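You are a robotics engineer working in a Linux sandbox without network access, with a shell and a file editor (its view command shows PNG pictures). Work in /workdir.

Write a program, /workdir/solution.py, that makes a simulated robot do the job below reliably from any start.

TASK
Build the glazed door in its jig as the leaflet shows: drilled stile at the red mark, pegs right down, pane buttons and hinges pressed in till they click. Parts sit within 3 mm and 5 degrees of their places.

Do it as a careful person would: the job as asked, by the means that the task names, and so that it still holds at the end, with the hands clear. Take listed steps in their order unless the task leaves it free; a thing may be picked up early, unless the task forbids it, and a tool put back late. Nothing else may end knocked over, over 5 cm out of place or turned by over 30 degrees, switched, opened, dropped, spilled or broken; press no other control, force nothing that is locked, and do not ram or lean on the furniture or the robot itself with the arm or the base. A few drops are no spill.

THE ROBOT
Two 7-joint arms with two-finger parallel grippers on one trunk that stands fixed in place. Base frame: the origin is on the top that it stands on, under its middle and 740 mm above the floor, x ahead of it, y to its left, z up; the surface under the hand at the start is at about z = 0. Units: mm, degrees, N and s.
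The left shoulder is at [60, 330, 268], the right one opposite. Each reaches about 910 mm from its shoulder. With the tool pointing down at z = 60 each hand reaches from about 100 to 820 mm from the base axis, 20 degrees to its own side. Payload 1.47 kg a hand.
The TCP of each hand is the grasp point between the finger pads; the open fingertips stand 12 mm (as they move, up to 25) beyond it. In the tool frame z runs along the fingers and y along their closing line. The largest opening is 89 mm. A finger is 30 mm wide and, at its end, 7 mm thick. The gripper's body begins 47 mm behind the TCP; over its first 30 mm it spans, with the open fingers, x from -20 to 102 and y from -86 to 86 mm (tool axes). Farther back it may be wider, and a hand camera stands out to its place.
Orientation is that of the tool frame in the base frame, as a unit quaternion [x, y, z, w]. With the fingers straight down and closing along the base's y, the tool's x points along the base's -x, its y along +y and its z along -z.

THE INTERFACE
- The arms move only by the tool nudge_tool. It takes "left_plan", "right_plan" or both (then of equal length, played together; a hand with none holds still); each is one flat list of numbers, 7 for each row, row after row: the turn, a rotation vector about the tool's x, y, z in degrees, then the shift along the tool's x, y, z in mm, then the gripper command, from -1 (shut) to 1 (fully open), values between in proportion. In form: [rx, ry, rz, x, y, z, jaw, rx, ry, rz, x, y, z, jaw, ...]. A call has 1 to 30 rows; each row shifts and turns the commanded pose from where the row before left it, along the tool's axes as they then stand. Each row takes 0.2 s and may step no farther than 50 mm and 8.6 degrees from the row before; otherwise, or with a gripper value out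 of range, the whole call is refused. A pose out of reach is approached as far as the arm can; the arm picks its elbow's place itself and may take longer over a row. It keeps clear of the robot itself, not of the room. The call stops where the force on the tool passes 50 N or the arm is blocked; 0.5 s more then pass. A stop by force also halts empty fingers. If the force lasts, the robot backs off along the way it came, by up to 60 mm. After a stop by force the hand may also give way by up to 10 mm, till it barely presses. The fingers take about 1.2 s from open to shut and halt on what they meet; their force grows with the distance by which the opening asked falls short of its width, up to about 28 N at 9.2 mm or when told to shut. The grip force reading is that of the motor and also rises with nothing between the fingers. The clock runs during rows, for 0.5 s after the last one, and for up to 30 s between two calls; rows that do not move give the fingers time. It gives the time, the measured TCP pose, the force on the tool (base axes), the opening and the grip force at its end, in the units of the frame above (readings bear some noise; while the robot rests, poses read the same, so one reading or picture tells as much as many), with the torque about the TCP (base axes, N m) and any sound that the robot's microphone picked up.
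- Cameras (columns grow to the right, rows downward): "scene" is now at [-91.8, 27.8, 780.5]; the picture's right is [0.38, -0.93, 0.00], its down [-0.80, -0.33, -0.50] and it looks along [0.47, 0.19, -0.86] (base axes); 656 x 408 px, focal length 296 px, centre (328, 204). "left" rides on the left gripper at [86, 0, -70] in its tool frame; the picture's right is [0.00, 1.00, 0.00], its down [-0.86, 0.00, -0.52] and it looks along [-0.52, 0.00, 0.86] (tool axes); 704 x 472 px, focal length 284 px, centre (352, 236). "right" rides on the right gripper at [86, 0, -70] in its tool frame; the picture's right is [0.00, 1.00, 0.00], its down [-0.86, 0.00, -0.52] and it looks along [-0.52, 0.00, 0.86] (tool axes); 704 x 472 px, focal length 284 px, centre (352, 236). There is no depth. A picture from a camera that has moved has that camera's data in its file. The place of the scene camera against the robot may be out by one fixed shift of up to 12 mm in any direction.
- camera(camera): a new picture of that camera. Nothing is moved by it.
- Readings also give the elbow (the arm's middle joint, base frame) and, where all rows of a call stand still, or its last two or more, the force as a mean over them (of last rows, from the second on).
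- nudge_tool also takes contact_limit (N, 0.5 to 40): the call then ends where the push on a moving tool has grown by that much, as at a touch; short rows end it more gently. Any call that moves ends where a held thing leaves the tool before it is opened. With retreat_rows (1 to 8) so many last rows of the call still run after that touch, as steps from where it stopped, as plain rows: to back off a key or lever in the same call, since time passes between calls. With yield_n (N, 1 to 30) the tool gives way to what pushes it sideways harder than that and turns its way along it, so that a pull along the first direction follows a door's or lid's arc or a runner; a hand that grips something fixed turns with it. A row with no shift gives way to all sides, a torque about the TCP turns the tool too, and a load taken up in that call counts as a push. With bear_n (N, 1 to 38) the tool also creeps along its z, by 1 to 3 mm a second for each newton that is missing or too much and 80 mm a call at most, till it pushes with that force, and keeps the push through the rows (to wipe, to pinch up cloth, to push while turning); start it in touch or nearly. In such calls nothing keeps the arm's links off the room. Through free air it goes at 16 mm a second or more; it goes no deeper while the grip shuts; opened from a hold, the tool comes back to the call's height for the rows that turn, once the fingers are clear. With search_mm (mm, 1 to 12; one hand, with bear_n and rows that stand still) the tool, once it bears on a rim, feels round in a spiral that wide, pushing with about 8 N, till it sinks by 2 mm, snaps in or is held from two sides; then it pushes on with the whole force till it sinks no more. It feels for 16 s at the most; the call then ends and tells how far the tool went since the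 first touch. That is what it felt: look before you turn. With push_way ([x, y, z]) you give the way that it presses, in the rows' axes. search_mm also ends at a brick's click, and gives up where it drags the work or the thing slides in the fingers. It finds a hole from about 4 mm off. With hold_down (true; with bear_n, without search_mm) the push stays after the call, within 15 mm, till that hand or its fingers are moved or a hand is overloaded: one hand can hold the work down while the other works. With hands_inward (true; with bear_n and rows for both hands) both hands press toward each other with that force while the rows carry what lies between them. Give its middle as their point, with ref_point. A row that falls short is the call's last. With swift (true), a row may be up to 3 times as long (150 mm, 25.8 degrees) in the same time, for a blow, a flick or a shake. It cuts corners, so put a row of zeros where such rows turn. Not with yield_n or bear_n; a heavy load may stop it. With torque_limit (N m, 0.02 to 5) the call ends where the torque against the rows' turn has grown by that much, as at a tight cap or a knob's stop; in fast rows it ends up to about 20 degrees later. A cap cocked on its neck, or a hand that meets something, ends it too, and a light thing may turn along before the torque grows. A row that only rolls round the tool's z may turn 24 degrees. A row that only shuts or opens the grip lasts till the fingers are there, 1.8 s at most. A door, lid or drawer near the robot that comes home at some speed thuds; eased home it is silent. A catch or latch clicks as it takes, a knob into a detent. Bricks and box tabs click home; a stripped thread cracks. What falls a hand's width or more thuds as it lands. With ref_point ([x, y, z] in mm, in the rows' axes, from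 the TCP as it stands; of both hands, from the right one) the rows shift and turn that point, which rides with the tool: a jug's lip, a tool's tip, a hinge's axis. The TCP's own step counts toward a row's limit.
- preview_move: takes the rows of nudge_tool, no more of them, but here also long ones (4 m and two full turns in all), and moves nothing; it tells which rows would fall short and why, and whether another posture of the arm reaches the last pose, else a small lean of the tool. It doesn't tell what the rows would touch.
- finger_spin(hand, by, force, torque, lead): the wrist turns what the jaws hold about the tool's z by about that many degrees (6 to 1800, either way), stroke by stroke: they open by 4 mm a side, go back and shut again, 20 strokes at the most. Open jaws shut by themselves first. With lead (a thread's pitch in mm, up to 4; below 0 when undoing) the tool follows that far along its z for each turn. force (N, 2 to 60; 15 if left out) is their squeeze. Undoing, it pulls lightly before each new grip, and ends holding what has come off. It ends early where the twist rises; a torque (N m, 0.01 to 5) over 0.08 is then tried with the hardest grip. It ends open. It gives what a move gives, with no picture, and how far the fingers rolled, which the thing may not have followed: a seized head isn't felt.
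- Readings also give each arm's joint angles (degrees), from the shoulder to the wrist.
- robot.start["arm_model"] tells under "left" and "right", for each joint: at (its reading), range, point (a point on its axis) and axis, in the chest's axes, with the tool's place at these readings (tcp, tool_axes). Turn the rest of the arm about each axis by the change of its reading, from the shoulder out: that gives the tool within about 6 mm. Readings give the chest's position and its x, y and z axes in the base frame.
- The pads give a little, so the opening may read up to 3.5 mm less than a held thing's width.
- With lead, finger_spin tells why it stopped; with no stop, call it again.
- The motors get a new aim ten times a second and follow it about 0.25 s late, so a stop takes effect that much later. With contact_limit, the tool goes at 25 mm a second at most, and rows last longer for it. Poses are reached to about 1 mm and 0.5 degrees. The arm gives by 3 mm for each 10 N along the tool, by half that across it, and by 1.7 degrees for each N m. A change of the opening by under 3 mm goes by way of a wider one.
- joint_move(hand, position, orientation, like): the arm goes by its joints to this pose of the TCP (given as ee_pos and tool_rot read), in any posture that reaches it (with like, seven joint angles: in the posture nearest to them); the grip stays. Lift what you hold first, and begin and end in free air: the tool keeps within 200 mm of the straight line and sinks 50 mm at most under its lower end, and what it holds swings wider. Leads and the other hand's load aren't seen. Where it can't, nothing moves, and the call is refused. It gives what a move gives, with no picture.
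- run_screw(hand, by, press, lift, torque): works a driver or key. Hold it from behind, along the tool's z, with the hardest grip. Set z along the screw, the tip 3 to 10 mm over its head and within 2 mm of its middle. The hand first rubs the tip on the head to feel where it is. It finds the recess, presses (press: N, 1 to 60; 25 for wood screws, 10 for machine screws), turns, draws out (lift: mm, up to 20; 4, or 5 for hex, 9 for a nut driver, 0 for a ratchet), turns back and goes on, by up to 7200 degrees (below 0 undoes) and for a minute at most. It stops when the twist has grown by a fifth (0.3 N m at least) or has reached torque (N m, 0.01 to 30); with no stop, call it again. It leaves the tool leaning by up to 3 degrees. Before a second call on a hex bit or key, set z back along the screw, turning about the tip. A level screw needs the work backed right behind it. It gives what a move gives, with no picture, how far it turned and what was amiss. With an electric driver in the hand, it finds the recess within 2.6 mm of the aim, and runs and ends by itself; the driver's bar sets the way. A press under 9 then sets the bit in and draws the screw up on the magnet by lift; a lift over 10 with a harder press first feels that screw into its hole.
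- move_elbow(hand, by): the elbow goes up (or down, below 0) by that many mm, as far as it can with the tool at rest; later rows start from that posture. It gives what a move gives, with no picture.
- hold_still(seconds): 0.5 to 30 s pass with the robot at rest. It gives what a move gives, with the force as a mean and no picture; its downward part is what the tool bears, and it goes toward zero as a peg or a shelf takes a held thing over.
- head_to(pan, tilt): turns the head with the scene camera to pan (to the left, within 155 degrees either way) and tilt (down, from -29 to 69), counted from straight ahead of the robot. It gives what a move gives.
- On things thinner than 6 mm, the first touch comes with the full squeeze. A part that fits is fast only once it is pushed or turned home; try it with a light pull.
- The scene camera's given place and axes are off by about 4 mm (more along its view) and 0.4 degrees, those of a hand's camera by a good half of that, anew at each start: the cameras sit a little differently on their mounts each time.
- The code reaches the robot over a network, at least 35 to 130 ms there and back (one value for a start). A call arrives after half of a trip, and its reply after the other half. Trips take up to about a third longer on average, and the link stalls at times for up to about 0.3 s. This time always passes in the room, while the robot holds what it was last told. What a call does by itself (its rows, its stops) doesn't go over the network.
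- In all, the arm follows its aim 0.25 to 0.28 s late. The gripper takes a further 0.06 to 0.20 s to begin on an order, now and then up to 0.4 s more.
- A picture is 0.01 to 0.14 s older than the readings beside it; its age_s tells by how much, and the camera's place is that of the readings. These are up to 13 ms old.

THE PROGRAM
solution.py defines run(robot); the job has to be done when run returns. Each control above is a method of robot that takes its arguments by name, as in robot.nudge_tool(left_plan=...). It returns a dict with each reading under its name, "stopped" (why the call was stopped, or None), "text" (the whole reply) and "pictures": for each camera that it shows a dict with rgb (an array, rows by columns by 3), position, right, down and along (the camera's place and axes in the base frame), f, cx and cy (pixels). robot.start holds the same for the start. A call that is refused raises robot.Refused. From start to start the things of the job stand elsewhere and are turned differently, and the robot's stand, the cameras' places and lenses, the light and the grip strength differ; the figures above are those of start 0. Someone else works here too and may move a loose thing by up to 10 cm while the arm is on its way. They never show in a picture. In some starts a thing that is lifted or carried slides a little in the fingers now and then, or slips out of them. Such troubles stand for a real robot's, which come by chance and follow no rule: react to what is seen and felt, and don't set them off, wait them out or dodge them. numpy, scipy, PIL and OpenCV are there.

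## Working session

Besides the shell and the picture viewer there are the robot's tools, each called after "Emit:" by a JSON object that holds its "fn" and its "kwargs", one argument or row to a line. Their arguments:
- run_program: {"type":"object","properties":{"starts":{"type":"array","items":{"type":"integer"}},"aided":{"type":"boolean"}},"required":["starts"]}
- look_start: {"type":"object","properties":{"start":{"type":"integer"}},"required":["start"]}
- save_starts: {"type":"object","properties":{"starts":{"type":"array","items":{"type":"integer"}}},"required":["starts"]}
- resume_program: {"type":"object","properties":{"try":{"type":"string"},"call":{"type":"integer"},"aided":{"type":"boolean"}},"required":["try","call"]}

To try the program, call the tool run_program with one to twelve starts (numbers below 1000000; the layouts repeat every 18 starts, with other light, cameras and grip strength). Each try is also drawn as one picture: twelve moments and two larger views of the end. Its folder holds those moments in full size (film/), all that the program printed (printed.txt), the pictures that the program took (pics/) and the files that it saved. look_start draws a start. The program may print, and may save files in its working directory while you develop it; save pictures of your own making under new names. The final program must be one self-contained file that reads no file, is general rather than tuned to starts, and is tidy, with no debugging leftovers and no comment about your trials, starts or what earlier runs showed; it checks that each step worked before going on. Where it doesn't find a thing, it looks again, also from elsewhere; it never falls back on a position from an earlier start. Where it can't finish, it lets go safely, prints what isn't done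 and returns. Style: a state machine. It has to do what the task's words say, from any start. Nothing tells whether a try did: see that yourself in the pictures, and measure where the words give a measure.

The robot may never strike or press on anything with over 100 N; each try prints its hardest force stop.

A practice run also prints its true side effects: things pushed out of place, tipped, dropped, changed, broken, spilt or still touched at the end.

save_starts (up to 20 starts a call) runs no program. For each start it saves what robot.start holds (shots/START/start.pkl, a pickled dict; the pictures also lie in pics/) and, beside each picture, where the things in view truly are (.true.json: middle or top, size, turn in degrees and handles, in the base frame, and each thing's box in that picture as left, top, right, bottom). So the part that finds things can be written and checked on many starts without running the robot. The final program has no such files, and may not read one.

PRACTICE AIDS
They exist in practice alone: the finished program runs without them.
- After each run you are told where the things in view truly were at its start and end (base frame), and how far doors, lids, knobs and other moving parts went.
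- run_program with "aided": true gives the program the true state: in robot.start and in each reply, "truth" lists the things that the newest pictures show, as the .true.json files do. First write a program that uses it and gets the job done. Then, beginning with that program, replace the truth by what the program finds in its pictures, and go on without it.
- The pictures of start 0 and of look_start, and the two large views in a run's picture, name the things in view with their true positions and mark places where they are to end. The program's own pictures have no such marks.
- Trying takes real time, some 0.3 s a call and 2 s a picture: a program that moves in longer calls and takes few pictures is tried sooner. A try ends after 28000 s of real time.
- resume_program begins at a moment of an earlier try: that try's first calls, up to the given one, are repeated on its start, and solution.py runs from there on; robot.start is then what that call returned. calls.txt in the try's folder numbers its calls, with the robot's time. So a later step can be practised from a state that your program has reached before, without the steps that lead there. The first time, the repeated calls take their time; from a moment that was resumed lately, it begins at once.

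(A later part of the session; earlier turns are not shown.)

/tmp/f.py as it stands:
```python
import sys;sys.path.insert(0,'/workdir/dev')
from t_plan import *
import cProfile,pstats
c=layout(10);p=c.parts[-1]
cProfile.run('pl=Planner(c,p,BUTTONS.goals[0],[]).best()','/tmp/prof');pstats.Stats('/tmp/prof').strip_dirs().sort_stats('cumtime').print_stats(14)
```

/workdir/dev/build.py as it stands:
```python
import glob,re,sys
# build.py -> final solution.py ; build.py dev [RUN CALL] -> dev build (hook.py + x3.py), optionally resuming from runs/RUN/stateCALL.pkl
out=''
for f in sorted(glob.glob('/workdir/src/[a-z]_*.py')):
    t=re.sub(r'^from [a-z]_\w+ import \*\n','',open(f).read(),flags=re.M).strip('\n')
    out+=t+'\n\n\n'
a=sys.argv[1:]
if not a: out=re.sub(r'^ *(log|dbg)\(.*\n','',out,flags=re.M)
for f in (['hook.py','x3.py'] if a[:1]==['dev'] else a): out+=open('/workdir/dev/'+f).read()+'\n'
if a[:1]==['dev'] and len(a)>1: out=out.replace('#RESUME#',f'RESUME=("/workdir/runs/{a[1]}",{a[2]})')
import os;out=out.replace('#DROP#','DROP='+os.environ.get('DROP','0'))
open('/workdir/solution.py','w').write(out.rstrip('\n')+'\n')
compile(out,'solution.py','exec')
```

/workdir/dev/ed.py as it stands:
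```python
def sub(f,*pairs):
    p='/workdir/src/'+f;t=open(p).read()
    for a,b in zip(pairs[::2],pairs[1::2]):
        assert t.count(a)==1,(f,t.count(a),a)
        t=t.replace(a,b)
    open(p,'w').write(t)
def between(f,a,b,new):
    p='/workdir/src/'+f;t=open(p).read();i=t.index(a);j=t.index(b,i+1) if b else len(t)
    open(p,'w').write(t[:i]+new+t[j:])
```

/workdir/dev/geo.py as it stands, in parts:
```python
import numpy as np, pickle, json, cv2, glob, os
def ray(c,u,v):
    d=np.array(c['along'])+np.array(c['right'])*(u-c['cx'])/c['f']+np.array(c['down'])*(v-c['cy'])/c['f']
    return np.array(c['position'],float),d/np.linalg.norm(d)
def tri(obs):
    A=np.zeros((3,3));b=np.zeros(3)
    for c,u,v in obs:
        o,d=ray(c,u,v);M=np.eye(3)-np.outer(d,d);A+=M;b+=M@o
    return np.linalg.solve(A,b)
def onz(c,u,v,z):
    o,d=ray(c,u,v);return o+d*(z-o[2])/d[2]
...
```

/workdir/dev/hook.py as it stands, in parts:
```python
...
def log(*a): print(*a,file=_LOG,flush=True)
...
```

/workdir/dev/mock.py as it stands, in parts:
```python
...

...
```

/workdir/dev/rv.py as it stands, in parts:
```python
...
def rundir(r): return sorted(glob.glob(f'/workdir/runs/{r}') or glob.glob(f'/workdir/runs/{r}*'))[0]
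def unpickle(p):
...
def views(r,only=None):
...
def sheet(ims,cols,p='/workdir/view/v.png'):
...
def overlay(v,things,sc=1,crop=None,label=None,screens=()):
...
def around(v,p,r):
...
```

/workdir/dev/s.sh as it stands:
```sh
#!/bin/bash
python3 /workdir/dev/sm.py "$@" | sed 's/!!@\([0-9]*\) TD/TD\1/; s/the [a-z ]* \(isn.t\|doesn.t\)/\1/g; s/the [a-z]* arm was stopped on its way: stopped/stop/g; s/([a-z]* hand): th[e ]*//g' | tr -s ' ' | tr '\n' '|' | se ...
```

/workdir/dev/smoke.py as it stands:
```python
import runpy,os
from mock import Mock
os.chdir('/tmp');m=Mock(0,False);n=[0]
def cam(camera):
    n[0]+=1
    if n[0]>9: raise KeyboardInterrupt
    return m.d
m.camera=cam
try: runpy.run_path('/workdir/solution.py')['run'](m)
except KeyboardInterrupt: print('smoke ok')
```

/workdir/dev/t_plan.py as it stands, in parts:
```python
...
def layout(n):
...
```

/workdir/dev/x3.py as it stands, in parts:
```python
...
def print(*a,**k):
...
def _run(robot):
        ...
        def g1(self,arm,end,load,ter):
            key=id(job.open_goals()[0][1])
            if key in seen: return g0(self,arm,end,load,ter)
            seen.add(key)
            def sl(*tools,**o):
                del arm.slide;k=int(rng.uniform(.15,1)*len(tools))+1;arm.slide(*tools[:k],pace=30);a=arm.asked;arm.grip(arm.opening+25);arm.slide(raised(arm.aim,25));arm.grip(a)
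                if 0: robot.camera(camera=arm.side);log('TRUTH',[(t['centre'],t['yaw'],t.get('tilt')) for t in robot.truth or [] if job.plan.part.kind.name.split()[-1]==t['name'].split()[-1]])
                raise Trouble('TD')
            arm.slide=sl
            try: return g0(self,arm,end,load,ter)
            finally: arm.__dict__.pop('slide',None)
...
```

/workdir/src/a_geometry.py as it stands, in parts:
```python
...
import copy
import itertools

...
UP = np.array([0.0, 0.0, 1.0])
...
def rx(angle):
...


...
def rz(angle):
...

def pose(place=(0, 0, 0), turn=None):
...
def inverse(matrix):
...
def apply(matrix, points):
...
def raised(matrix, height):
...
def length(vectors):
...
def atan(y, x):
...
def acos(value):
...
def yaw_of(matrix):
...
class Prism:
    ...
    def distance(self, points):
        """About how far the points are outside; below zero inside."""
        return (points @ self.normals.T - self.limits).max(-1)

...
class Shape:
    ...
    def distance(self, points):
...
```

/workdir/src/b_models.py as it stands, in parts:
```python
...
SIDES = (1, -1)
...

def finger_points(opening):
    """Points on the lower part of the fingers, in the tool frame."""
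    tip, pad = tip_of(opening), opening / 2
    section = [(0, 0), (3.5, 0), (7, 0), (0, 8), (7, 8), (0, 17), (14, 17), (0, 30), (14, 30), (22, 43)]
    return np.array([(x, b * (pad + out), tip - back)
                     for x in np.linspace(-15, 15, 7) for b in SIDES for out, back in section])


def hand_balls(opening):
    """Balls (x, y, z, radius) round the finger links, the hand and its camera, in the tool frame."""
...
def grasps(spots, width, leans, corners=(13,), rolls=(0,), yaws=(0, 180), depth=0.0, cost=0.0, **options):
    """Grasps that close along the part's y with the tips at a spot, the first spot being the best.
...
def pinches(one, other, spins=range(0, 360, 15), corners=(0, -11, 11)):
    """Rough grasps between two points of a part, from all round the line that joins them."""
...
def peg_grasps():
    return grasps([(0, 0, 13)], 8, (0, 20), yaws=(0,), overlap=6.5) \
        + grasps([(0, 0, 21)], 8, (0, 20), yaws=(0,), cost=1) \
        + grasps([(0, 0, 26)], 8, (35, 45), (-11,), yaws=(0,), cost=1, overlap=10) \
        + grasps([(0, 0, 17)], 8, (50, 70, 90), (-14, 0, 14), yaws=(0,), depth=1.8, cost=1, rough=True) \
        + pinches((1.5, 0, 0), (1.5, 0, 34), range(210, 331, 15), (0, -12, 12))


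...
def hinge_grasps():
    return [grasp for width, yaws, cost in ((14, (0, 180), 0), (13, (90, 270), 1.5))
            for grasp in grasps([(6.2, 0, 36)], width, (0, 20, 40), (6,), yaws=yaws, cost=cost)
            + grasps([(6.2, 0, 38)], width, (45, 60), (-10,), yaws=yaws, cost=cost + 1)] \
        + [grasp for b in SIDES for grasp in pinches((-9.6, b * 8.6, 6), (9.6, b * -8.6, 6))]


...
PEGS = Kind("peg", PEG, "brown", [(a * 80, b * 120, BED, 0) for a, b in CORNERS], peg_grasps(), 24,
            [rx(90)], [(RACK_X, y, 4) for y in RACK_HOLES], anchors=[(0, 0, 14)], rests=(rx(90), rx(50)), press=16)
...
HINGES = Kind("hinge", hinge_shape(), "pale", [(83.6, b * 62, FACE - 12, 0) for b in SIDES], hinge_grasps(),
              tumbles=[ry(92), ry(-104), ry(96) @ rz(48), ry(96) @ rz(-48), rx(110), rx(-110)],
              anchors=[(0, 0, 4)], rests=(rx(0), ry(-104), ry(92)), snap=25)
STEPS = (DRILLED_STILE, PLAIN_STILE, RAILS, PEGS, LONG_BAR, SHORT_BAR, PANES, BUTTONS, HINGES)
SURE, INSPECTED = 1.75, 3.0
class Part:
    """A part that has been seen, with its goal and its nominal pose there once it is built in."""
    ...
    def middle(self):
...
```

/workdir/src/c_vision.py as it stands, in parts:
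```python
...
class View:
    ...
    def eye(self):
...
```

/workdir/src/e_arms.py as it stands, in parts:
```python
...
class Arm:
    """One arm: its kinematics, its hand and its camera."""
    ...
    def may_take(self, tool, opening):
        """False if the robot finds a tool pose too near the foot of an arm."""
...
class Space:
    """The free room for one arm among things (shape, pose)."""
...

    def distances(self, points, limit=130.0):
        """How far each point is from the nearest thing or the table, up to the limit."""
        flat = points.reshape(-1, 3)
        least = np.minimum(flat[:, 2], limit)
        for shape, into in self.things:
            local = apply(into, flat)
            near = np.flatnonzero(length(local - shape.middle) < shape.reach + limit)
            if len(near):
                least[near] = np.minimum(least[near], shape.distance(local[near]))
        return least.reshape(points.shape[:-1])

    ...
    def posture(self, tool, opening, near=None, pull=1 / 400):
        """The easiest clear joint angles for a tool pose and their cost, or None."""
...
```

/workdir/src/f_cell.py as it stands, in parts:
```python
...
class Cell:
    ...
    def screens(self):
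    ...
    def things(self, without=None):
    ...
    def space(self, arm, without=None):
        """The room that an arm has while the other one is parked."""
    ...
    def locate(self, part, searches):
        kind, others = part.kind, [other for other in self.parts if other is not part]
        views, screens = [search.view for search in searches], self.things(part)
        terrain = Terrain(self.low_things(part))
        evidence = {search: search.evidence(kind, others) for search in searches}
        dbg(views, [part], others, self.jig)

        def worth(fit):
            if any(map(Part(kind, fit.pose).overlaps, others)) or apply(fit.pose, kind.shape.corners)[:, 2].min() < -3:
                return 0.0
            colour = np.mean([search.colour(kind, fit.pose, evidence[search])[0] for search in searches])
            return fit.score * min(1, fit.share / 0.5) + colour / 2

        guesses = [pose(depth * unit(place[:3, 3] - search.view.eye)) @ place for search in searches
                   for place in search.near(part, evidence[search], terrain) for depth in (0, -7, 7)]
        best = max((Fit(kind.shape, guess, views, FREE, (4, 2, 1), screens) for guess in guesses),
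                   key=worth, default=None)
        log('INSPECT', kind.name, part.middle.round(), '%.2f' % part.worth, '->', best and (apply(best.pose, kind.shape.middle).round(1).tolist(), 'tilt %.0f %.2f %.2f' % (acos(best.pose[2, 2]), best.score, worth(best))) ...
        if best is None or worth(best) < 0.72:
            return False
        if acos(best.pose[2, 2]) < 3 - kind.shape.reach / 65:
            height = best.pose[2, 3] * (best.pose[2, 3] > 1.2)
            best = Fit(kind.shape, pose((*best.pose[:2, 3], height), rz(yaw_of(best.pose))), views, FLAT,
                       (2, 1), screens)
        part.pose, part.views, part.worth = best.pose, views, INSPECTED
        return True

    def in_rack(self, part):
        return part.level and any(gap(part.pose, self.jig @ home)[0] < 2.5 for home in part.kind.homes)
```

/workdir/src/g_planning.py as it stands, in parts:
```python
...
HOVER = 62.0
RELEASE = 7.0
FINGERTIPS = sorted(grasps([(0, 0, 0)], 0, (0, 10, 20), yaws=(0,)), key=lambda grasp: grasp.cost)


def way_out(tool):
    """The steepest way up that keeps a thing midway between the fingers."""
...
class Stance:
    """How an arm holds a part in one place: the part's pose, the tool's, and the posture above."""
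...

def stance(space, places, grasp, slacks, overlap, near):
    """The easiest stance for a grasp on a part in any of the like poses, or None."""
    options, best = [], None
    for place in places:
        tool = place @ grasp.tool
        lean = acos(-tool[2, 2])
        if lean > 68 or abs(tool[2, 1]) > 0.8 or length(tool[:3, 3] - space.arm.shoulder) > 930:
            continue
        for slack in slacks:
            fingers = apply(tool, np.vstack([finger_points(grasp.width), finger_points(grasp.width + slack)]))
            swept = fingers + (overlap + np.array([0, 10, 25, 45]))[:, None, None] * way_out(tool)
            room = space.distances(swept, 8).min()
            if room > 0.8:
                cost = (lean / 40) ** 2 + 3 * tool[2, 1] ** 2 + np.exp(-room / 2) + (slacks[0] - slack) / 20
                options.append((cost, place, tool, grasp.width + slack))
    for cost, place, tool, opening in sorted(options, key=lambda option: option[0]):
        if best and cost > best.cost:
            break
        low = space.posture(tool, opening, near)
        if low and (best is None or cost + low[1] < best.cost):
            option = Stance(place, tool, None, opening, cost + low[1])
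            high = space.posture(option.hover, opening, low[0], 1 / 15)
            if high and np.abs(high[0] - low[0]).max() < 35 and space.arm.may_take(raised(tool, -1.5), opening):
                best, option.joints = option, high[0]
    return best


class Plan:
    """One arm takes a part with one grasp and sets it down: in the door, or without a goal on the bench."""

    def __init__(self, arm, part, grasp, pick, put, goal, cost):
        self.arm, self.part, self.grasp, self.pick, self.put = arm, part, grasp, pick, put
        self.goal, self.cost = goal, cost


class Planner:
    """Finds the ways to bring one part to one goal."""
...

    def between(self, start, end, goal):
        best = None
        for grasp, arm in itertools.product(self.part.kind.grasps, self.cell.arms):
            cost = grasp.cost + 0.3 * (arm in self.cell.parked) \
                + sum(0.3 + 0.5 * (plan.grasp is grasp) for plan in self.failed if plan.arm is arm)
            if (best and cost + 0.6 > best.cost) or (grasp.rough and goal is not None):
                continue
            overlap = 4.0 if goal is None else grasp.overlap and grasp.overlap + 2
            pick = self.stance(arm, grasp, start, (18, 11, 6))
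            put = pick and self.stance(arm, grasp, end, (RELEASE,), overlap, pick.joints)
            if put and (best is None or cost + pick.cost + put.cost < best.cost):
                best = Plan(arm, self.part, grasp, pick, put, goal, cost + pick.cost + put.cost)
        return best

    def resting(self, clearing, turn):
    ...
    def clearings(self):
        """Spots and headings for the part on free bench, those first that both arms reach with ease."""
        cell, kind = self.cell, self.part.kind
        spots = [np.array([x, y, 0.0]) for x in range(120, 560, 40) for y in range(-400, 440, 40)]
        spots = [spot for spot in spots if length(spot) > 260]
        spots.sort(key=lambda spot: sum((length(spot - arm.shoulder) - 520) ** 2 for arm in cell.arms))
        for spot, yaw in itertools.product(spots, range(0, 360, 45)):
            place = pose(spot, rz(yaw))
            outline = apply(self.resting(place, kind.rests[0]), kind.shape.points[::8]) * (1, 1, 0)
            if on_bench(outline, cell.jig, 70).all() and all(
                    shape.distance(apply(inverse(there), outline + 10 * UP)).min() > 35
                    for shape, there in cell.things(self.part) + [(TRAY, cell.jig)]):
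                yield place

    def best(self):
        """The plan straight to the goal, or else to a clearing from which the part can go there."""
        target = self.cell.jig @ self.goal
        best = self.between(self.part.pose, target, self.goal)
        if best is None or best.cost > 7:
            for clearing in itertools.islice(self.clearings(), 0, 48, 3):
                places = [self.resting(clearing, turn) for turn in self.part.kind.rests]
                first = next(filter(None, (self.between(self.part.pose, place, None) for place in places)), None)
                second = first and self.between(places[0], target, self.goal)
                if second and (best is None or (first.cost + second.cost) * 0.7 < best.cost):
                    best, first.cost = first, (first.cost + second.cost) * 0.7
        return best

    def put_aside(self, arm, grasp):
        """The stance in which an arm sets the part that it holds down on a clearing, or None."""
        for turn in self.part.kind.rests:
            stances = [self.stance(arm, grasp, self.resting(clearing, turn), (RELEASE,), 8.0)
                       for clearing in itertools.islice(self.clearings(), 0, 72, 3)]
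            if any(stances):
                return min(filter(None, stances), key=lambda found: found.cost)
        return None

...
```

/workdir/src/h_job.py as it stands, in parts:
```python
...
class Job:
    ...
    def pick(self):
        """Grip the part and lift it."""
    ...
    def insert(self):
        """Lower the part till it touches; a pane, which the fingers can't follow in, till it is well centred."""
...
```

```bash
cd /workdir/dev && python3 - <<'E'
from ed import *
t=open('/workdir/src/g_planning.py').read()
a=t.index('def stance(space');b=t.index('class Plan:')
t=t[:a]+'''def slant_cost(tool):
    lean, roll = acos(-tool[2, 2]), abs(tool[2, 1])
    return (lean / 40) ** 2 + 3 * roll ** 2 if lean < 68 and roll < 0.8 else np.inf


def finger_room(space, tool, width, slack, overlap):
    """The least room that the fingers have while they come down on a part and shut."""
    fingers = apply(tool, np.vstack([finger_points(width), finger_points(width + slack)]))
    return space.distances(fingers + (overlap + np.array([0, 10, 25, 45]))[:, None, None] * way_out(tool), 8).min()


def stance(space, places, grasp, slacks, overlap, near):
    """The easiest stance for a grasp on a part in any of the like poses, or None."""
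    best, close = None, space.around(places[0][:3, 3], 170)
    for place in sorted(places, key=lambda place: slant_cost(place @ grasp.tool)):
        tool = place @ grasp.tool
        if slant_cost(tool) > (best.cost - 0.3 if best else 99):
            break
        rooms = ((finger_room(close, tool, grasp.width, slack, overlap), slack) for slack in slacks)
        room, slack = next((entry for entry in rooms if entry[0] > 0.8), (0, 0))
        opening = grasp.width + slack
        low = room and space.posture(tool, opening, near)
        cost = low and low[1] + slant_cost(tool) + np.exp(-room / 2) + (slacks[0] - slack) / 20
        if low and (best is None or cost < best.cost):
            option = Stance(place, tool, None, opening, cost)
            high = space.posture(option.hover, opening, low[0], 1 / 15)
            if high and np.abs(high[0] - low[0]).max() < 35 and space.arm.may_take(raised(tool, -1.5), opening):
                best, option.joints = option, high[0]
    return best


'''+t[b:]
open('/workdir/src/g_planning.py','w').write(t)
sub('e_arms.py','''    def distances(self''','''    def around(self, point, radius):
        """The same room with only the things near a point."""
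        return Space(self.arm, [(shape, inverse(into)) for shape, into in self.things
                                if shape.distance(apply(into, [point]))[0] < radius])

    def distances(self''')
sub('b_models.py','def finger_points','@functools.lru_cache(64)\ndef finger_points')
sub('a_geometry.py','import itertools','import functools\nimport itertools')
sub('g_planning.py','''            put = pick and self.stance(arm, grasp, end, (RELEASE,), overlap, pick.joints)
''','''            if not pick or (best and cost + pick.cost + 0.3 > best.cost):
                continue
            put = self.stance(arm, grasp, end, (RELEASE,), overlap, pick.joints)
''','''    def between(self, start, end, goal):
        best = None
        for grasp, arm in itertools.product(self.part.kind.grasps, self.cell.arms):
''','''    def between(self, start, end, goal):
        best = None
        for grasp, arm in itertools.product(self.part.kind.grasps, self.cell.arms):
''')
E
grep -n -A2 "^def length" ../src/a_geometry.py; OMP_NUM_THREADS=1 python3 /tmp/f.py | tail -13 | cut -c1-110
```

```text
77:def length(vectors):
78-    return np.linalg.norm(vectors, axis=-1)
79-
       69    0.042    0.001   39.537    0.573 g_planning.py:79(between)
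    29687    0.060    0.000   39.481    0.001 g_planning.py:72(stance)
     1580    0.094    0.000   39.415    0.025 g_planning.py:36(stance)
    38812    3.346    0.000   31.646    0.001 e_arms.py:227(distances)
14598/11006    0.008    0.000   27.755    0.003 {built-in method builtins.next}
    20602    0.018    0.000   26.417    0.001 g_planning.py:44(<genexpr>)
    48499    0.023    0.000   26.401    0.001 g_planning.py:43(<genexpr>)
    33917    0.559    0.000   26.378    0.001 g_planning.py:30(finger_room)
   146799    0.296    0.000   18.137    0.000 a_geometry.py:187(distance)
  1429777   17.746    0.000   17.746    0.000 {method 'reduce' of 'numpy.ufunc' objects}
   704461    4.301    0.000   17.018    0.000 a_geometry.py:118(distance)
```

```bash
cd /workdir/dev && python3 - <<'E'
from ed import *
sub('a_geometry.py','return (points @ self.normals.T - self.limits).max(-1)','return (self.normals @ points.T - self.limits[:, None]).max(0)',
'return np.linalg.norm(vectors, axis=-1)','return np.sqrt(np.einsum("...i,...i", vectors, vectors))')
E
OMP_NUM_THREADS=1 python3 /tmp/f.py | tail -13 | cut -c1-110 | head -2
cat > t_odd.py <<'E'
from t_plan import *
def built(n,upto):
    c=layout(n);c.parts=[p for p in c.parts if p.kind in STEPS[upto+1:]]
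    for k in STEPS[:upto]:
        for g in k.goals: q=Part(k,c.jig@g);q.goal=g;c.parts.append(q)
    return c
def one(a):
    ki,where,ti,seed=a;rng=np.random.default_rng(seed+ti*7+ki*100);k=STEPS[ki];n=[0,1,7,13,4,2][seed%6];c=built(n,ki);turn=([np.eye(3)]+k.tumbles)[ti]
    sp=Space(None,c.things())
    for _ in range(3000):
        x,y,z={'gap':(rng.uniform(122,144),rng.uniform(-160,160),0),'bed':(rng.uniform(-50,50),rng.uniform(-90,90),12),'face':(rng.uniform(-95,95),rng.uniform(-130,130),30),'table':(rng.uniform(-100,250),rng.uniform(-300,300),0),'back':(rng.uniform(175,195),rng.uniform(-160,160),0)}[where]
        T=c.jig@pose((x,y,z),rz(rng.uniform(0,360)))@pose(-UP*((k.shape.corners-k.shape.middle)@turn[2]).min(),turn)@pose(-k.shape.middle)
        if sp.distances(apply(T,k.shape.points),3).min()>-.3: break
    else: return '-'
    p=Part(k,T,3);c.parts.append(p);t=time.time();pl=Planner(c,p,k.goals[seed%len(k.goals)],[]).best();t=time.time()-t
    return (f'NONE{n}' if pl is None else f'{"S" if pl.goal is None else ""}{pl.grasp.width:.0f}/{acos(-pl.pick.tool[2,2]):.0f}')+(f'({t:.0f}s)' if t>25 else '')
if __name__=='__main__':
  with Pool(2) as P_:
    for a in sys.argv[1:]:
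        ki,where,tis,N=a.split(':')
        for ti in tis: print(STEPS[int(ki)].name,where,ti,*P_.map(one,[(int(ki),where,int(ti),s) for s in range(int(N))],1),flush=True)
E
OMP_NUM_THREADS=1 timeout 570 python3 t_odd.py 3:gap:1:6 3:bed:1:6 3:table:1:6 3:face:1:4 3:back:1:6 7:gap:234:6 2>&1 | tail -12
```

```text
       69    0.037    0.001   22.883    0.332 g_planning.py:79(between)
    29687    0.056    0.000   22.832    0.001 g_planning.py:72(stance)
peg gap 1 NONE0 NONE1 NONE7 NONE13 NONE4 NONE2
peg bed 1 S8/20 8/45 S34/0 8/45 S34/0 NONE2
peg table 1 S34/0 S8/0 S34/0 S34/0 NONE4 NONE2
peg face 1 S34/0 S34/0 8/55 8/55
peg back 1 NONE0 NONE1 NONE7 NONE13 NONE4 NONE2
pane button gap 2 13/52 13/55 13/55 S22/42(27s) 13/11 13/5
pane button gap 3 NONE0 S22/45 NONE7 S22/24(26s) S22/45 S24/33
pane button gap 4 NONE0 NONE1 NONE7 NONE13 NONE4 S24/41
```

```bash
cd /workdir/dev && OMP_NUM_THREADS=1 timeout 575 python3 t_odd.py 7:table:245:4 7:gap:5:2 7:face:24:4 8:table:12345:4 5:table:123:4 4:table:12:2 2:table:12:2 6:table:0:4 2>&1 | tail -22
```

```text
pane button table 2 13/40 13/25 13/10 13/25
pane button table 4 S22/45 S22/3 S22/45 S22/45(26s)
pane button table 5 S24/45 S24/60(25s) S24/45 S24/45(28s)
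pane button gap 5 NONE0 S24/45
pane button face 2 13/40 13/25 13/25 13/25
pane button face 4 S22/3 S22/45(31s) S22/45 S22/45(31s)
hinge table 1 S14/47 S14/32 S14/32 S14/32
hinge table 2 S14/59 S14/44 S14/44 S14/44
hinge table 3 S26/36 S26/36 S26/36 S26/36
hinge table 4 S26/36 NONE1 NONE7 S26/36
hinge table 5 NONE0 NONE1 S13/65 NONE13
short bar table 1 NONE0 NONE1 NONE7 NONE13
short bar table 2 NONE0 NONE1 NONE7 NONE13
short bar table 3 NONE0 NONE1 NONE7 NONE13
long bar table 1 NONE0 NONE1
long bar table 2 NONE0 NONE1
rail table 1 S18/0 S18/20
rail table 2 S18/0 S18/20
pane table 0 54/0 54/8 54/0 54/0
```

```bash
cd /workdir/dev && python3 - <<'E'
import glob,re
for f in sorted(glob.glob('../runs/0[12]*/log.txt')):
    k=None;o=[];n=0
    for l in open(f):
        if l.startswith('STATE approach'): k=' '.join(l.split('[')[0].split()[3:-1])
        if l.startswith('STATE'): st=l.split()[1];n+=st=='carry'
        if 'left the tool' in l and k: o.append(k+':'+st);k=None
    if n>2: print(f[8:-8],n,*o,end=' | ')
E
```

```text
010_start10 5 | 011_start10 14 | 012_start0 10 | 012_start1 6 | 012_start4 4 rail:carry | 013_start0 17 | 013_start1 4 plain stile:recover plain stile:pick plain stile:carry | 013_start4 25 drilled stile:carry pane:carry pane button:carry hinge:carry | 015_start10 13 | 015_start13 12 | 016_start36 21 pane button:pick | 016_start37 12 | 016_start38 12 | 016_start43 14 rail:carry | 016_start49 10 rail:carry | 020_start37 13 pane:carry | 020_start43 19 | 020_start49 24 drilled stile:pick plain stile:pick pane:carry | 020_start53 13 | 
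```

```bash
cd /workdir/dev && python3 - <<'E'
from ed import *
sub('g_planning.py','''                if second and (best is None or (first.cost + second.cost) * 0.7 < best.cost):
                    best, first.cost = first, (first.cost + second.cost) * 0.7
''','''                cost = second and second.cost + 0.3 * first.cost + 1.5
                if second and (best is None or cost < best.cost):
                    best, first.cost = first, cost
''')
sub('b_models.py','pinches((1.5, 0, 0), (1.5, 0, 34), range(210, 331, 15), (0, -12, 12))','pinches((2.4, 0, 0), (2.4, 0, 34), range(210, 331, 10), (0, -12, 12, -16, 16))')
E
cat > /tmp/f.py <<'E'
import sys;sys.path.insert(0,'/workdir/dev')
from t_odd import *
b0=Planner.best
def b1(s):
    r=b0(s);print((inverse(s.cell.jig)@s.part.pose)[:3,3].round(),s.part.pose[:3,3].round(),'picks',sum(v is not None for k,v in s.known.items() if k[2]==s.part.pose.tobytes()),'puts',[(sum(v is not None for k,v in s.known.items() if len(k[3])==1 and (k[2]==(s.cell.jig@s.goal).tobytes())==g)) for g in (0,1)],len(list(itertools.islice(s.clearings(),48))));return r
Planner.best=b1
for a in eval(sys.argv[1]): print(one(a))
E
OMP_NUM_THREADS=1 python3 /tmp/f.py "[(5,'table',1,0),(3,'table',1,4),(3,'table',1,5),(8,'table',4,1),(8,'table',5,0)]"
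```

```text
[-22. 243.  10.] [308. 353.  10.] picks 15 puts [0, 0] 48
NONE0
[ 258. -263.    4.] [ 842. -293.    4.] picks 0 puts [0, 0] 48
NONE4
[ 49. 212.   4.] [329. 272.   4.] picks 246 puts [1250, 0] 48
NONE2
[ 136. -291.   20.] [ 417. -230.   20.] picks 61 puts [0, 0] 48
NONE1
[-19. 250.  28.] [311. 360.  28.] picks 40 puts [0, 0] 48
NONE0
```

```bash
cd /workdir/dev; cat > /tmp/g.py <<'E'
import sys;sys.path.insert(0,'/workdir/dev')
from t_odd import *
b0=Planner.best
def b1(s):
    r=b0(s);gs={k[1] for k,v in s.known.items() if v is not None and k[2]==s.part.pose.tobytes()};cl=next(s.clearings());sp=s.spaces[s.cell.arms[0]]
    for turn in s.part.kind.rests:
        o=[(round(float(finger_room(sp,t,g.width,7,4)),1),round(float(acos(-t[2,2]))),round(g.width),sp.posture(t,g.width+7) is not None) for g in gs for tw in s.part.kind.twins for t in [s.resting(cl,turn)@tw@g.tool] if slant_cost(t)<99]
        print('  ',len(o),sorted(o)[::-1][:3])
    if s.part.kind is PEGS:
        for g in PEGS.grasps:
            if g.overlap==10: print([(round(float(finger_room(sp,t,8,7,12)),1),sp.posture(t,15) is not None) for tw in PEGS.twins[::4] for t in [s.cell.jig@s.goal@tw@g.tool]],s.stance(s.cell.arms[0],g,s.resting(cl,rx(90)),(18,11,6)) is not None)
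    return r
Planner.best=b1
for a in eval(sys.argv[1]): print(one(a))
E
OMP_NUM_THREADS=1 python3 /tmp/g.py "[(5,'table',1,0),(3,'table',1,5),(8,'table',4,1),(8,'table',5,0)]" 2>&1 | cut -c1-160
```

```text
   0 []
   10 [(0.6, 48, 18, True), (0.6, 48, 18, True), (0.6, 48, 18, True)]
   10 [(0.6, 48, 18, False), (0.6, 48, 18, False), (0.6, 48, 18, False)]
NONE0
   1119 [(8.0, 65, 34, True), (8.0, 65, 34, True), (8.0, 65, 34, False)]
   1065 [(8.0, 33, 8, True), (8.0, 33, 8, False), (8.0, 23, 8, True)]
[(4.9, True), (4.9, True), (4.9, True), (4.9, False), (4.9, True), (4.9, True)] False
[(4.9, True), (4.9, True), (4.9, True), (4.9, True), (4.9, True), (4.9, True)] False
[(1.5, False), (1.5, False), (1.5, False), (1.5, False), (1.5, False), (1.5, False)] False
[(1.5, False), (1.5, True), (1.5, True), (1.5, True), (1.5, True), (1.5, True)] False
NONE2
   7 [(4.8, 60, 26, False), (-3.1, 45, 26, False), (-4.7, 60, 26, False)]
   0 []
   34 [(-2.2, 48, 26, False), (-2.2, 48, 26, False), (-2.6, 49, 26, False)]
NONE1
   1 [(8.0, 60, 13, False)]
   25 [(-2.4, 47, 26, False), (-2.4, 47, 26, False), (-2.6, 47, 26, False)]
   7 [(-2.6, 49, 26, False), (-3.1, 53, 26, False), (-3.4, 60, 26, False)]
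NONE0
```

```bash
cd /workdir/dev && python3 - <<'E'
from ed import *
sub('g_planning.py','overlap = 4.0 if goal is None','overlap = DROP_ASIDE if goal is None','(RELEASE,), 8.0)','(RELEASE,), DROP_ASIDE)','RELEASE = 7.0\n','RELEASE = 7.0\nDROP_ASIDE = 8.0\n',
'''        spots = [np.array([x, y, 0.0]) for x in range(120, 560, 40) for y in range(-400, 440, 40)]
        spots = [spot for spot in spots if length(spot) > 260]
        spots.sort(key=lambda spot: sum((length(spot - arm.shoulder) - 520) ** 2 for arm in cell.arms))
        for spot, yaw in itertools.product(spots, range(0, 360, 45)):''','''        spots = np.array([(x, y, 0.0) for x in range(120, 560, 40) for y in range(-400, 440, 40)])
        costs = sum((length(spots - arm.shoulder) - 520) ** 2 for arm in cell.arms) \\
            + 8 * (190 - Space(None, cell.screens()).distances(spots + 200 * UP, 190)) ** 2
        for spot, yaw in itertools.product(spots[costs.argsort()], range(0, 360, 45)):''',
'itertools.islice(self.clearings(), 0, 48, 3)','itertools.islice(self.clearings(), 0, 176, 11)','itertools.islice(self.clearings(), 0, 72, 3)','itertools.islice(self.clearings(), 0, 176, 5)')
sub('b_models.py','''        + [grasp for b in SIDES for grasp in pinches((-9.6, b * 8.6, 6), (9.6, b * -8.6, 6))]''',
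'''        + [grasp for x, y in ((6.5, 0), (6.5, 7), (0, 7), (-6.5, 7))
           for grasp in pinches((6.2 - x, -y, 36), (6.2 + x, y, 36), range(120, 241, 10), (0,))]''')
sub('g_planning.py','distances(spots + 200 * UP, 190)','distances(spots + 20 * UP, 190, table=False)')
sub('e_arms.py','def distances(self, points, limit=130.0):','def distances(self, points, limit=130.0, table=True):','least = np.minimum(flat[:, 2], limit)','least = np.minimum(flat[:, 2], limit) if table else np.full(len(flat), float(limit))')
E
sed -i "s/min()>-.3: break/min()>-.3 and (where!='table' or Space(None,c.screens()).distances(T[None,:3,3]+20*UP,99,False)[0]>60): break/" t_odd.py
OMP_NUM_THREADS=1 timeout 575 python3 t_odd.py 3:table:1:6 3:gap:1:4 8:table:12345:4 5:table:12:2 4:table:1:2 2>&1 | tail -22
```

```text
peg table 1 8/45 S34/0 S34/0 S34/0 8/45 NONE2
peg gap 1 NONE0 NONE1 NONE7 NONE13
hinge table 1 S14/32 S14/32 S14/32 S14/32
hinge table 2 S14/59 S14/59 S14/44 S14/44
hinge table 3 NONE0 NONE1 NONE7 NONE13
hinge table 4 NONE0 NONE1 NONE7 NONE13
hinge table 5 NONE0 NONE1 S13/65 NONE13
short bar table 1 S18/0 S18/0
short bar table 2 S18/0 S18/0
long bar table 1 S18/0 S18/0
```

```bash
cd /workdir/dev && python3 - <<'E'
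from ed import *
sub('b_models.py','''STEPS = (''','''PEGS.twins += [twin @ pose((0, 0, 34), rx(180)) for twin in PEGS.twins]
STEPS = (''')
sub('f_cell.py','''        part.pose, part.views, part.worth = best.pose, views, INSPECTED
''','''        part.pose, part.views, part.worth = best.pose, views, INSPECTED
        if kind.round:
            x, y, z = part.pose[:3, 2]
            part.pose = pose(part.pose[:3, 3], rz(atan(x, -y)) @ rx(acos(z)))
''')
E
OMP_NUM_THREADS=1 python3 /tmp/g.py "[(3,'table',1,5),(8,'table',4,1),(8,'table',5,0)]" 2>&1 | cut -c1-160;OMP_NUM_THREADS=1 python3 /tmp/f.py "[(3,'table',1,5),(8,'table',4,1)]"
```

```text
   2210 [(8.0, 65, 34, True), (8.0, 65, 34, True), (8.0, 65, 34, True)]
   2065 [(8.0, 33, 8, True), (8.0, 33, 8, True), (8.0, 23, 8, True)]
[(4.9, True), (4.9, True), (4.9, True), (4.9, False), (4.9, True), (4.9, True), (-6.0, False), (-6.9, False), (-7.1, False), (-5.8, False), (-8.3, False), (-9.0
[(4.9, True), (4.9, True), (4.9, True), (4.9, True), (4.9, True), (4.9, True), (-5.8, False), (-8.3, False), (-9.0, False), (-6.0, False), (-6.9, False), (-7.1,
[(1.5, False), (1.5, False), (1.5, False), (1.5, False), (1.5, False), (1.5, False), (-6.4, False), (-7.5, False), (-7.5, False), (-7.2, False), (-8.1, False), 
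[(1.5, False), (1.5, True), (1.5, True), (1.5, True), (1.5, True), (1.5, True), (-7.2, False), (-8.1, False), (-8.4, False), (-6.4, False), (-7.5, False), (-7.5
NONE2(34s)
   0 []
   0 []
   0 []
NONE1
   1 [(8.0, 60, 13, False)]
   0 []
   0 []
NONE0
[ 49. 212.   4.] [329. 272.   4.] picks 246 puts [1293, 0] 48
NONE2
[ 136. -291.   20.] [ 417. -230.   20.] picks 0 puts [0, 0] 48
NONE1
```

```bash
cd /workdir/dev && cat > /tmp/h.py <<'E'
import sys;sys.path.insert(0,'/workdir/dev')
from t_odd import *
c=built(2,3);a=c.arms[0];sp=Space(a,[])
for k,turns,sel in((PEGS,[rx(90)],lambda g:g.overlap==10),(HINGES,HINGES.tumbles[3:5]+[rx(0)],lambda g:g.rough)):
  for turn in turns:
    pl=pose((400,0,-(k.shape.corners@turn[2]).min()),turn)
    o=sorted({(round(acos(-g.tool[2,2])),round(g.width),round(float(acos(-t[2,2]))),round(float(finger_room(sp,t,g.width,6,0)),1),round(float((apply(t,hand_balls(g.width+6)[:,:3])[:,2]-hand_balls(20)[:,3]).min()))) for g in filter(sel,k.grasps) for tw in k.twins for t in [pl@tw@g.tool] if slant_cost(t)<99 and abs(t[2,1])<.2 and 35<acos(-g.tool[2,2])<65})
    print(k.name,pl[2,3].round(1),[x for x in o if x[-1]>-12][:9])
from scipy.spatial import ConvexHull
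h=ConvexHull(HINGES.shape.corners)
for com in ([2.5,0,18],[3.5,0,24]):
  print({tuple((e[:3]*100).round().astype(int).tolist()) for e in h.equations if (h.equations[:,:3]@(com-e[:3]*(e[:3]@com+e[3]))+h.equations[:,3]).max()<1e-6})
E
python3 /tmp/h.py
```

```text
peg 3.8 [(45, 8, 45, 0.9, -4), (45, 8, 45, 0.9, 32)]
hinge 19.9 [(40, 19, 56, -4.0, 20), (50, 19, 46, -2.8, -10), (50, 19, 46, -2.8, 27), (60, 19, 36, -1.2, 12), (60, 19, 36, -1.2, 33)]
hinge 27.8 [(50, 13, 60, 0.7, 23), (60, 13, 50, 1.7, 30)]
hinge -0.0 [(40, 13, 40, 8.0, 29), (40, 13, 40, 8.0, 57), (40, 14, 40, 8.0, 29), (40, 14, 40, 8.0, 57), (40, 19, 40, 8.0, 29), (40, 19, 40, 8.0, 57), (50, 13, 50, 8.0, 7), (50, 13, 50, 8.0, 50), (50, 14, 50, 8.0, 7)]
{(0, 0, 100), (-48, -48, -73), (0, 0, -100), (100, 0, 4), (67, 74, 8), (-97, 0, 26), (0, 94, 35), (62, -69, -39), (67, -74, 8), (0, -94, 35), (62, 69, -39), (-48, 48, -73)}
{(0, 0, 100), (-48, 48, -73), (-48, -48, -73), (0, 0, -100), (100, 0, 4), (-97, 0, 26), (0, -94, 35), (0, 94, 35), (67, 74, 8), (67, -74, 8)}
```

```bash
cd /workdir/dev && sed -i 's/range(120, 241, 10), (0,))\]/range(120, 241, 10), (-10, 10))]/' ../src/b_models.py; cat > /tmp/h.py <<'E'
import sys;sys.path.insert(0,'/workdir/dev')
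from t_odd import *
def b1(s):
    g=[g for g in PEGS.grasps if g.overlap==10 and abs(acos(-g.tool[2,2])-45)<1]
    for cl in itertools.islice(s.clearings(),0,66,11):
        pl=s.resting(cl,rx(90));print(cl[:2,3],round(yaw_of(cl)),[(round(float(r),2),s.spaces[a].posture(t,14) is not None) for a in s.cell.arms[:1] for gg in g for tw in PEGS.twins for t in [pl@tw@gg.tool] for r in [finger_room(s.spaces[a],t,8,6,0)] if r>0],[s.stance(a,gg,pl,(18,11,6)) is not None for a in s.cell.arms for gg in g])
    print([s.stance(a,gg,s.cell.jig@s.goal,(7,),12.) is not None for a in s.cell.arms for gg in g])
Planner.best=b1
one((3,'table',1,5))
E
python3 /tmp/h.py
```

```text
[280. 280.] 90 [(0.88, True), (0.88, False), (0.88, False), (0.88, False)] [True, False, False, False]
[320. 280.] -45 [(0.88, True), (0.88, True), (0.88, False), (0.88, False)] [True, False, False, False]
[120. 160.] -135 [(0.88, False), (0.88, True), (0.88, False), (0.88, False)] [False, False, True, False]
[280. 320.] 90 [(0.88, True), (0.88, False), (0.88, False), (0.88, False)] [True, False, False, False]
[320. 320.] -135 [(0.88, True), (0.88, True), (0.88, False), (0.88, False)] [True, False, True, False]
[ 400. -360.] 90 [(0.88, False), (0.88, True), (0.88, False), (0.88, False)] [True, False, True, False]
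[False, True, False, True]
```

```bash
cd /workdir/dev && python3 - <<'E'
from ed import *
sub('b_models.py','''        + grasps([(0, 0, 26)], 8, (35, 45), (-11,), yaws=(0,), cost=1, overlap=10) \\
''','''        + grasps([(0, 0, 23)], 8, (30,), (-11.9,), yaws=(0,), cost=1, overlap=10) \\
        + grasps([(0, 0, 26)], 8, (40,), (-11.4,), yaws=(0,), cost=1, overlap=10.5) \\
''')
E
OMP_NUM_THREADS=1 timeout 575 python3 t_odd.py 3:table:1:6 3:bed:1:4 8:table:345:4 2>&1 | tail -22; cd ..
python3 dev/build.py dev && python3 dev/smoke.py | tail -1
```

```text
peg table 1 8/60(29s) S34/0 S34/0 S34/0 8/60 8/60(25s)
peg bed 1 8/60 8/50 8/50 8/50
hinge table 3 S19/56 S19/56 S19/36 S19/56
hinge table 4 S19/66 S19/56 NONE7 S19/36
hinge table 5 NONE0 NONE1 S13/65 NONE13
smoke ok
```

```bash
cd /workdir && sed -i 's/            if key in seen: return g0/            if key in seen or DROP>1 and STEPS.index(job.plan.part.kind)<3: return g0/; s/rng.uniform(.15,1)/rng.uniform(.3 if job.plan.part.kind is PEGS else .1,1)/' dev/x3.py && DROP=2 python3 dev/build.py dev && python3 dev/smoke.py | tail -1
```

```text
smoke ok
```

Emit:
{"fn": "run_program", "kwargs": {
  "starts": [37,43],
  "aided": true
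}}

```text
start 37: the program ran to its end; ended at 3258 s after 2513 calls; force stops 0; side effects: none; picture: runs/022_start37/film.png
truly, at the start (base frame, mm): drilled hinge stile middle [272.0, 266.0, 9.0], turned 0.0 degrees; plain stile middle [293.0, 344.0, 9.0], turned -1.0 degrees; door rail middle [158.0, 442.0, 9.0], turned -9.0 degrees; door rail middle [433.0, 632.0, 9.0], turned -174.0 degrees; long glazing bar middle [347.0, -231.0, 9.0], turned -84.0 degrees; short glazing bar middle [471.0, -236.0, 9.0], turned 34.0 degrees; corner peg middle [440.0, 207.0, 21.0], turned -90.0 degrees; frosted pane middle [191.0, -189.0, 16.0], turned -90.0 degrees; corner peg middle [440.0, 165.0, 21.0], turned -90.0 degrees; frosted pane middle [189.0, -320.0, 16.0], turned -87.0 degrees; corner peg middle [440.0, 123.0, 21.0], turned -90.0 degrees; frosted pane middle [275.0, -193.0, 16.0], turned -87.0 degrees; corner peg middle [440.0, 81.0, 21.0], turned -90.0 degrees; frosted pane middle [264.0, -326.0, 16.0], turned -89.0 degrees; pane button middle [440.0, 39.0, 17.0], turned -90.0 degrees; pane button middle [440.0, -3.0, 17.0], turned -90.0 degrees
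truly, at the end (base frame, mm): drilled hinge stile middle [357.0, 60.0, 21.0], turned -90.0 degrees; plain stile middle [203.0, 61.0, 21.0], turned 90.0 degrees; door rail middle [280.0, 178.0, 21.0], turned 0.0 degrees; door rail middle [280.0, -57.0, 21.0], turned -180.0 degrees; long glazing bar middle [280.0, 60.0, 21.0], turned -90.0 degrees; short glazing bar middle [280.0, 60.0, 21.0], turned 0.0 degrees; corner peg middle [360.0, 180.0, 29.0], turned -79.0 degrees; frosted pane middle [313.0, 8.0, 27.0], turned -90.0 degrees; corner peg middle [417.0, 172.0, 12.0], turned -115.0 degrees; frosted pane middle [248.0, 113.0, 27.0], turned -90.0 degrees; corner peg middle [200.0, 180.0, 29.0], turned -79.0 degrees; frosted pane middle [312.0, 112.0, 27.0], turned -90.0 degrees; frosted pane middle [248.0, 7.0, 27.0], turned -90.0 degrees; pane button middle [312.0, 167.0, 33.0], turned -48.0 degrees; pane button middle [248.0, 168.0, 33.0], turned -69.0 degrees; pane button middle [312.0, -47.0, 33.0], turned -91.0 degrees

start 43: the program ran to its end; ended at 2630 s after 1432 calls; force stops 0; side effects: none; picture: runs/022_start43/film.png
truly, at the start (base frame, mm): drilled hinge stile middle [378.0, -159.0, 9.0], turned 45.0 degrees; plain stile middle [318.0, -97.0, 9.0], turned 47.0 degrees; door rail middle [100.0, -91.0, 9.0], turned -149.0 degrees; door rail middle [243.0, -444.0, 9.0], turned 143.0 degrees; long glazing bar middle [784.0, -482.0, 9.0], turned -56.0 degrees; short glazing bar middle [908.0, -353.0, 9.0], turned -178.0 degrees; corner peg middle [518.0, -108.0, 21.0], turned -45.0 degrees; frosted pane middle [623.0, -570.0, 16.0], turned -41.0 degrees; corner peg middle [548.0, -138.0, 21.0], turned -45.0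 degrees; frosted pane middle [715.0, -659.0, 16.0], turned -44.0 degrees; corner peg middle [578.0, -168.0, 21.0], turned -45.0 degrees; frosted pane middle [679.0, -514.0, 16.0], turned -53.0 degrees; corner peg middle [607.0, -197.0, 21.0], turned -45.0 degrees; frosted pane middle [782.0, -602.0, 16.0], turned -51.0 degrees; pane button middle [621.0, -247.0, 10.0], turned -110.0 degrees; pane button middle [667.0, -257.0, 17.0], turned -45.0 degrees
truly, at the end (base frame, mm): drilled hinge stile middle [563.0, -270.0, 21.0], turned -45.0 degrees; plain stile middle [454.0, -380.0, 21.0], turned 135.0 degrees; door rail middle [592.0, -407.0, 21.0], turned -135.0 degrees; door rail middle [426.0, -242.0, 21.0], turned 45.0 degrees; long glazing bar middle [509.0, -325.0, 21.0], turned -45.0 degrees; short glazing bar middle [509.0, -325.0, 21.0], turned -135.0 degrees; corner peg middle [481.0, -184.0, 29.0], turned -45.0 degrees; frosted pane middle [451.0, -311.0, 27.0], turned -45.0 degrees; corner peg middle [540.0, -158.0, 4.0], turned 39.0 degrees; frosted pane middle [602.0, -637.0, 2.0], turned -44.0 degrees; frosted pane middle [495.0, -265.0, 27.0], turned -45.0 degrees; frosted pane middle [568.0, -338.0, 27.0], turned -45.0 degrees; pane button middle [411.0, -272.0, 33.0], turned -1.0 degrees; pane button middle [456.0, -226.0, 33.0], turned 18.0 degrees; cup hinge middle [524.0, -222.0, 49.0], turned -45.0 degrees; cup hinge middle [593.0, -155.0, 19.0], turned -147.0 degrees
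```

```bash
cd /workdir; dev/s.sh 022_ | cut -c1-2300
```

```text
== 022_start37 55 moves #2512 t3258.1 r3070| #155 peg l TD45 i s60 i s21 REF s2| #376 peg r !!@133 isn't where it was s48 i s17 i s14 i i s7 i s16| #670 peg l TD255 i s32 i s6| #829 peg r !!@304 isn't where it was s11 i s26| #951 peg r !!@344 isn't where it was s11 i s15 i s11| #1073 peg l20 !!@386 isn't where it was s28 i s13| #1226 peg r TD432 i| #1324 peg r !!@442 isn't where it was s8| #1347 peg r !!@451 isn't where it was s17 i s5| #1405 peg r !!@476 isn't where it was s3 i s5| #1431 peg l20 !!@487 isn't where it was s7| #1451 peg l20 !!@495 isn't where it was s8| #1472 peg r !!@504 isn't where it was s8| #1495 peg l20 !!@513 isn't where it was s15 i s6| #1550 peg r !!@537 isn't where it was GIVEUP GIVEUP| #1553 long bar r TD540 i| #1593 short bar l TD552 i| #1612 short bar r 13.1 W7.2 S0.7 SLID@560(-2,-3,6d 0.55>0.87) p12.4 AGAIN 8.8 W2.5 S2.6 W2.4 S2.6 p3.6 AGAIN 12.9 W2.6 S2.3 W2.3 S2.4 p4.8 AGAIN !!@566 doesn't go into its place NOG 2.4 i| #1673 short bar r LEFT !!@574 stop in row 10 LEFT i| #1710 pane l TD586 i| #1777 pane l8 TD597 i| #1834 pane l28 !!@607 the fingers don't get down beside the pane i| #1970 pane r28 STAGE SLID@612(-2,2,-0d 0.72>0.8) TD612 i| #2053 pane l TD623 i| #2075 pane l 0.2 0.3 1.1 0.2 t0.0 t0.0 =>-0.9,-0.3 0.91| #2105 button l TD634 i| #2143 button r TD645 i| #2180 button r TD656 i| #2217 button r TD667 i| #2256 hinge l !!@677 isn't where it was i| #2269 hinge l TD682 i| #2289 hinge r SLID@687(0,15,6d 0.17>0.52) SNAP 2.6 =>-0.9,-0.9 0.67| #2308 hinge l TD693 i| #2366 hinge l50 STAGE !!@697 the fingers don't get down beside the hinge i| #2411 hinge l60 STAGE !!@701 the fingers don't get down beside the hinge i| #2450 hinge l60 STAGE| #2480 hinge l40 STAGE| #2508 hinge l40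 STAGE GIVEUP GIVEUP|
== 022_start43 49 moves #1428 t2629.9 r2739| #42 drilled stile r LEFT !!@21 stop in row 9 LEFT i| #143 peg r TD54 i s7 REF REF s5 i s32| #255 peg r !!@97 isn't where it was s7| #303 peg r TD114 i s3 i !!@121 isn't where it seemed to be s8 i !!@131 isn't where it seemed to be s4 i !!@137 isn't where it seemed to be s3 i !!@142 isn't where it seemed to be s7 i s6| #409 peg r 7.3 S6.6 W6.9 S6.5 W6.9 p13.5 AGAIN 6.6 S-0.6 p6.4 t0.0 t-0.4 =>0.9,-1.0 0.62| #445 peg r !!@168 isn't where it was s7| #466 peg r !!@176 isn't where it was s40| #556 peg l !!@214 isn't where it was s9| #583 peg r !!@224 isn't where it was s8| #604 peg r !!@233 isn't where it was s7 REF REF s34| #694 peg l !!@270 isn't where it was s8| #719 peg r !!@279 isn't where it was s7| #738 peg l20 !!@287 isn't where it was GIVEUP GIVEUP| #743 peg r !!@288 isn't where it was s7| #766 peg r !!@296 isn't where it was s41| #856 peg r !!@333 isn't where it was s7| #877 peg r !!@341 isn't where it was s7| #898 peg r !!@349 isn't where it was s7| #919 peg r20 !!@357 isn't where it was s5 i s1 GIVEUP GIVEUP| #940 long bar r15 TD368 i| #978 short bar r33 STAGE TD380 i| #1017 pane r LEFT TD392 i| #1060 pane r TD403 i i| #1111 pane r8 TD416 i| #1130 pane r !!@420 isn't in the fingers as it should be i| #1144 pane r 2.4 t0.0 t0.1 =>1.5,0.3 0.77 GIVEUP GIVEUP| #1168 button r TD431 i| #1187 button r SLID@437(0,3,0d 0.27>0.72) SNAP 0.1 =>0.3,-0.2 0.68| #1204 button r TD442 i i| #1227 button r37 STAGE -1.1 i| #1248 button r SLID@456(0,2,0d 0.4>0.64) SNAP -1.3 =>-0.2,-0.1 0.69| #1265 button r TD462 i| #1285 button l66 STAGE 2.8 i| #1325 button r102 STAGE TD480 i| #1347 button r15 SLID@485(-1,2,0d 0.46>0.55) 5.4 SNAP S-4.8 =>0.5,-0.6 0.69| #1367 hinge r TD491 i| #1406 hinge r TD502 i GIVEUP GIVEUP|
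```

```bash
cd /workdir/dev && grep -h INSPECT ../runs/022_start37/log.txt | head -5 | cut -c9-; grep -h -A25 -m3 "TROUBLE TD" ../runs/022_start37/log.txt | grep INSPECT | cut -c9-;  grep -h INSPECT ../runs/022_start43/log.txt | head -4 | cut -c9-; cat > iv.py <<'E'
from rv import *
def cases(r):
    out=[]
    for ns,ps,jig,truth in unpickle(rundir(r)+'/insp.pkl'):
        parts=[]
        for k,p,g in ps: q=Part(STEPS[k],p);q.goal=g;parts.append(q)
        out.append((ns,parts,jig,truth))
    return out
if __name__=='__main__':
    ims=[]
    for a in sys.argv[3:]:
        r,n=a.split(':');ns,parts,jig,truth=next(c for c in cases(r) if c[0] and c[0][-1]>=int(n));p=parts[0]
        ts=[t for t in truth or [] if t['name'].split()[-1]==p.kind.name.split()[-1]];t=min(ts,key=lambda t:length(p.middle-t['centre']),default=None)
        print(ns,p.middle.round(),t and (t['centre'],t['yaw'],t.get('tilt'),apply(inverse(jig),np.array(t['centre'])).round()))
        ims+=[overlay(v,[],float(sys.argv[1]),around(v,p.middle*(1,1,.5),int(sys.argv[2])),str(v.n)) for v in views(r,ns)]
    sheet(ims,min(len(ims),4 if len(ims)<9 else 5))
E
python3 iv.py 1.5 100 022_start37:46 022_start37:256 022_start37:433 022_start43:55 022_start43:115
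```

```text
peg [395. 173.  81.] 2.37 -> ([417.2, 172.6, 12.2], 'tilt 54 0.43 0.69')
peg [381.  83.  20.] 1.45 -> ([384.2, 41.3, 28.7], 'tilt 91 0.39 0.66')
peg [386.  58.  34.] 1.55 -> ([384.6, 64.9, 29.3], 'tilt 89 0.42 0.59')
peg [381.  42.  20.] 1.35 -> ([384.6, 46.6, 30.0], 'tilt 91 0.43 0.58')
peg [418. 173.  17.] 1.64 -> ([414.8, 174.5, 7.1], 'tilt 103 0.42 0.60')
peg [395. 173.  81.] 2.37 -> ([417.2, 172.6, 12.2], 'tilt 54 0.43 0.69')
peg [409.  24.  70.] 2.29 -> ([408.5, 24.1, 17.3], 'tilt 1 0.51 0.82')
peg [387. 251.  69.] 2.31 -> ([387.4, 250.8, 17.4], 'tilt 0 0.78 1.16')
hinge [454. 120.  30.] 1.56 -> ([454.2, 118.0, 30.2], 'tilt 0 0.63 1.00')
drilled stile [ 414. -242.   43.] 2.28 -> ([372.1, -166.1, 9.1], 'tilt 0 0.89 1.37')
peg [ 503. -168.   82.] 2.31 -> ([494.0, -168.1, 30.4], 'tilt 2 0.40 0.55')
peg [487. -96.   4.] 1.59 -> ([547.1, -151.9, 2.1], 'tilt 91 0.73 0.57')
[46, 47] [395. 173.  81.] ([417.0, 172.0, 12.0], -115.0, 54, array([137., 111.,  12.]))
[256, 257] [409.  24.  70.] ([408.0, 24.0, 17.0], -112.0, 0, array([128., -37.,  17.]))
[433, 434] [387. 251.  69.] ([387.0, 251.0, 17.0], -91.0, 0, array([108., 190.,  17.]))
[55, 56] [ 503. -168.   82.] ([503.0, -167.0, 42.0], -73.0, 0, array([107., 116.,  42.]))
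[115, 116] [ 647. -337.   81.] ([647.0, -337.0, 47.0], -60.0, 0, array([  89., -106.,   47.]))
```

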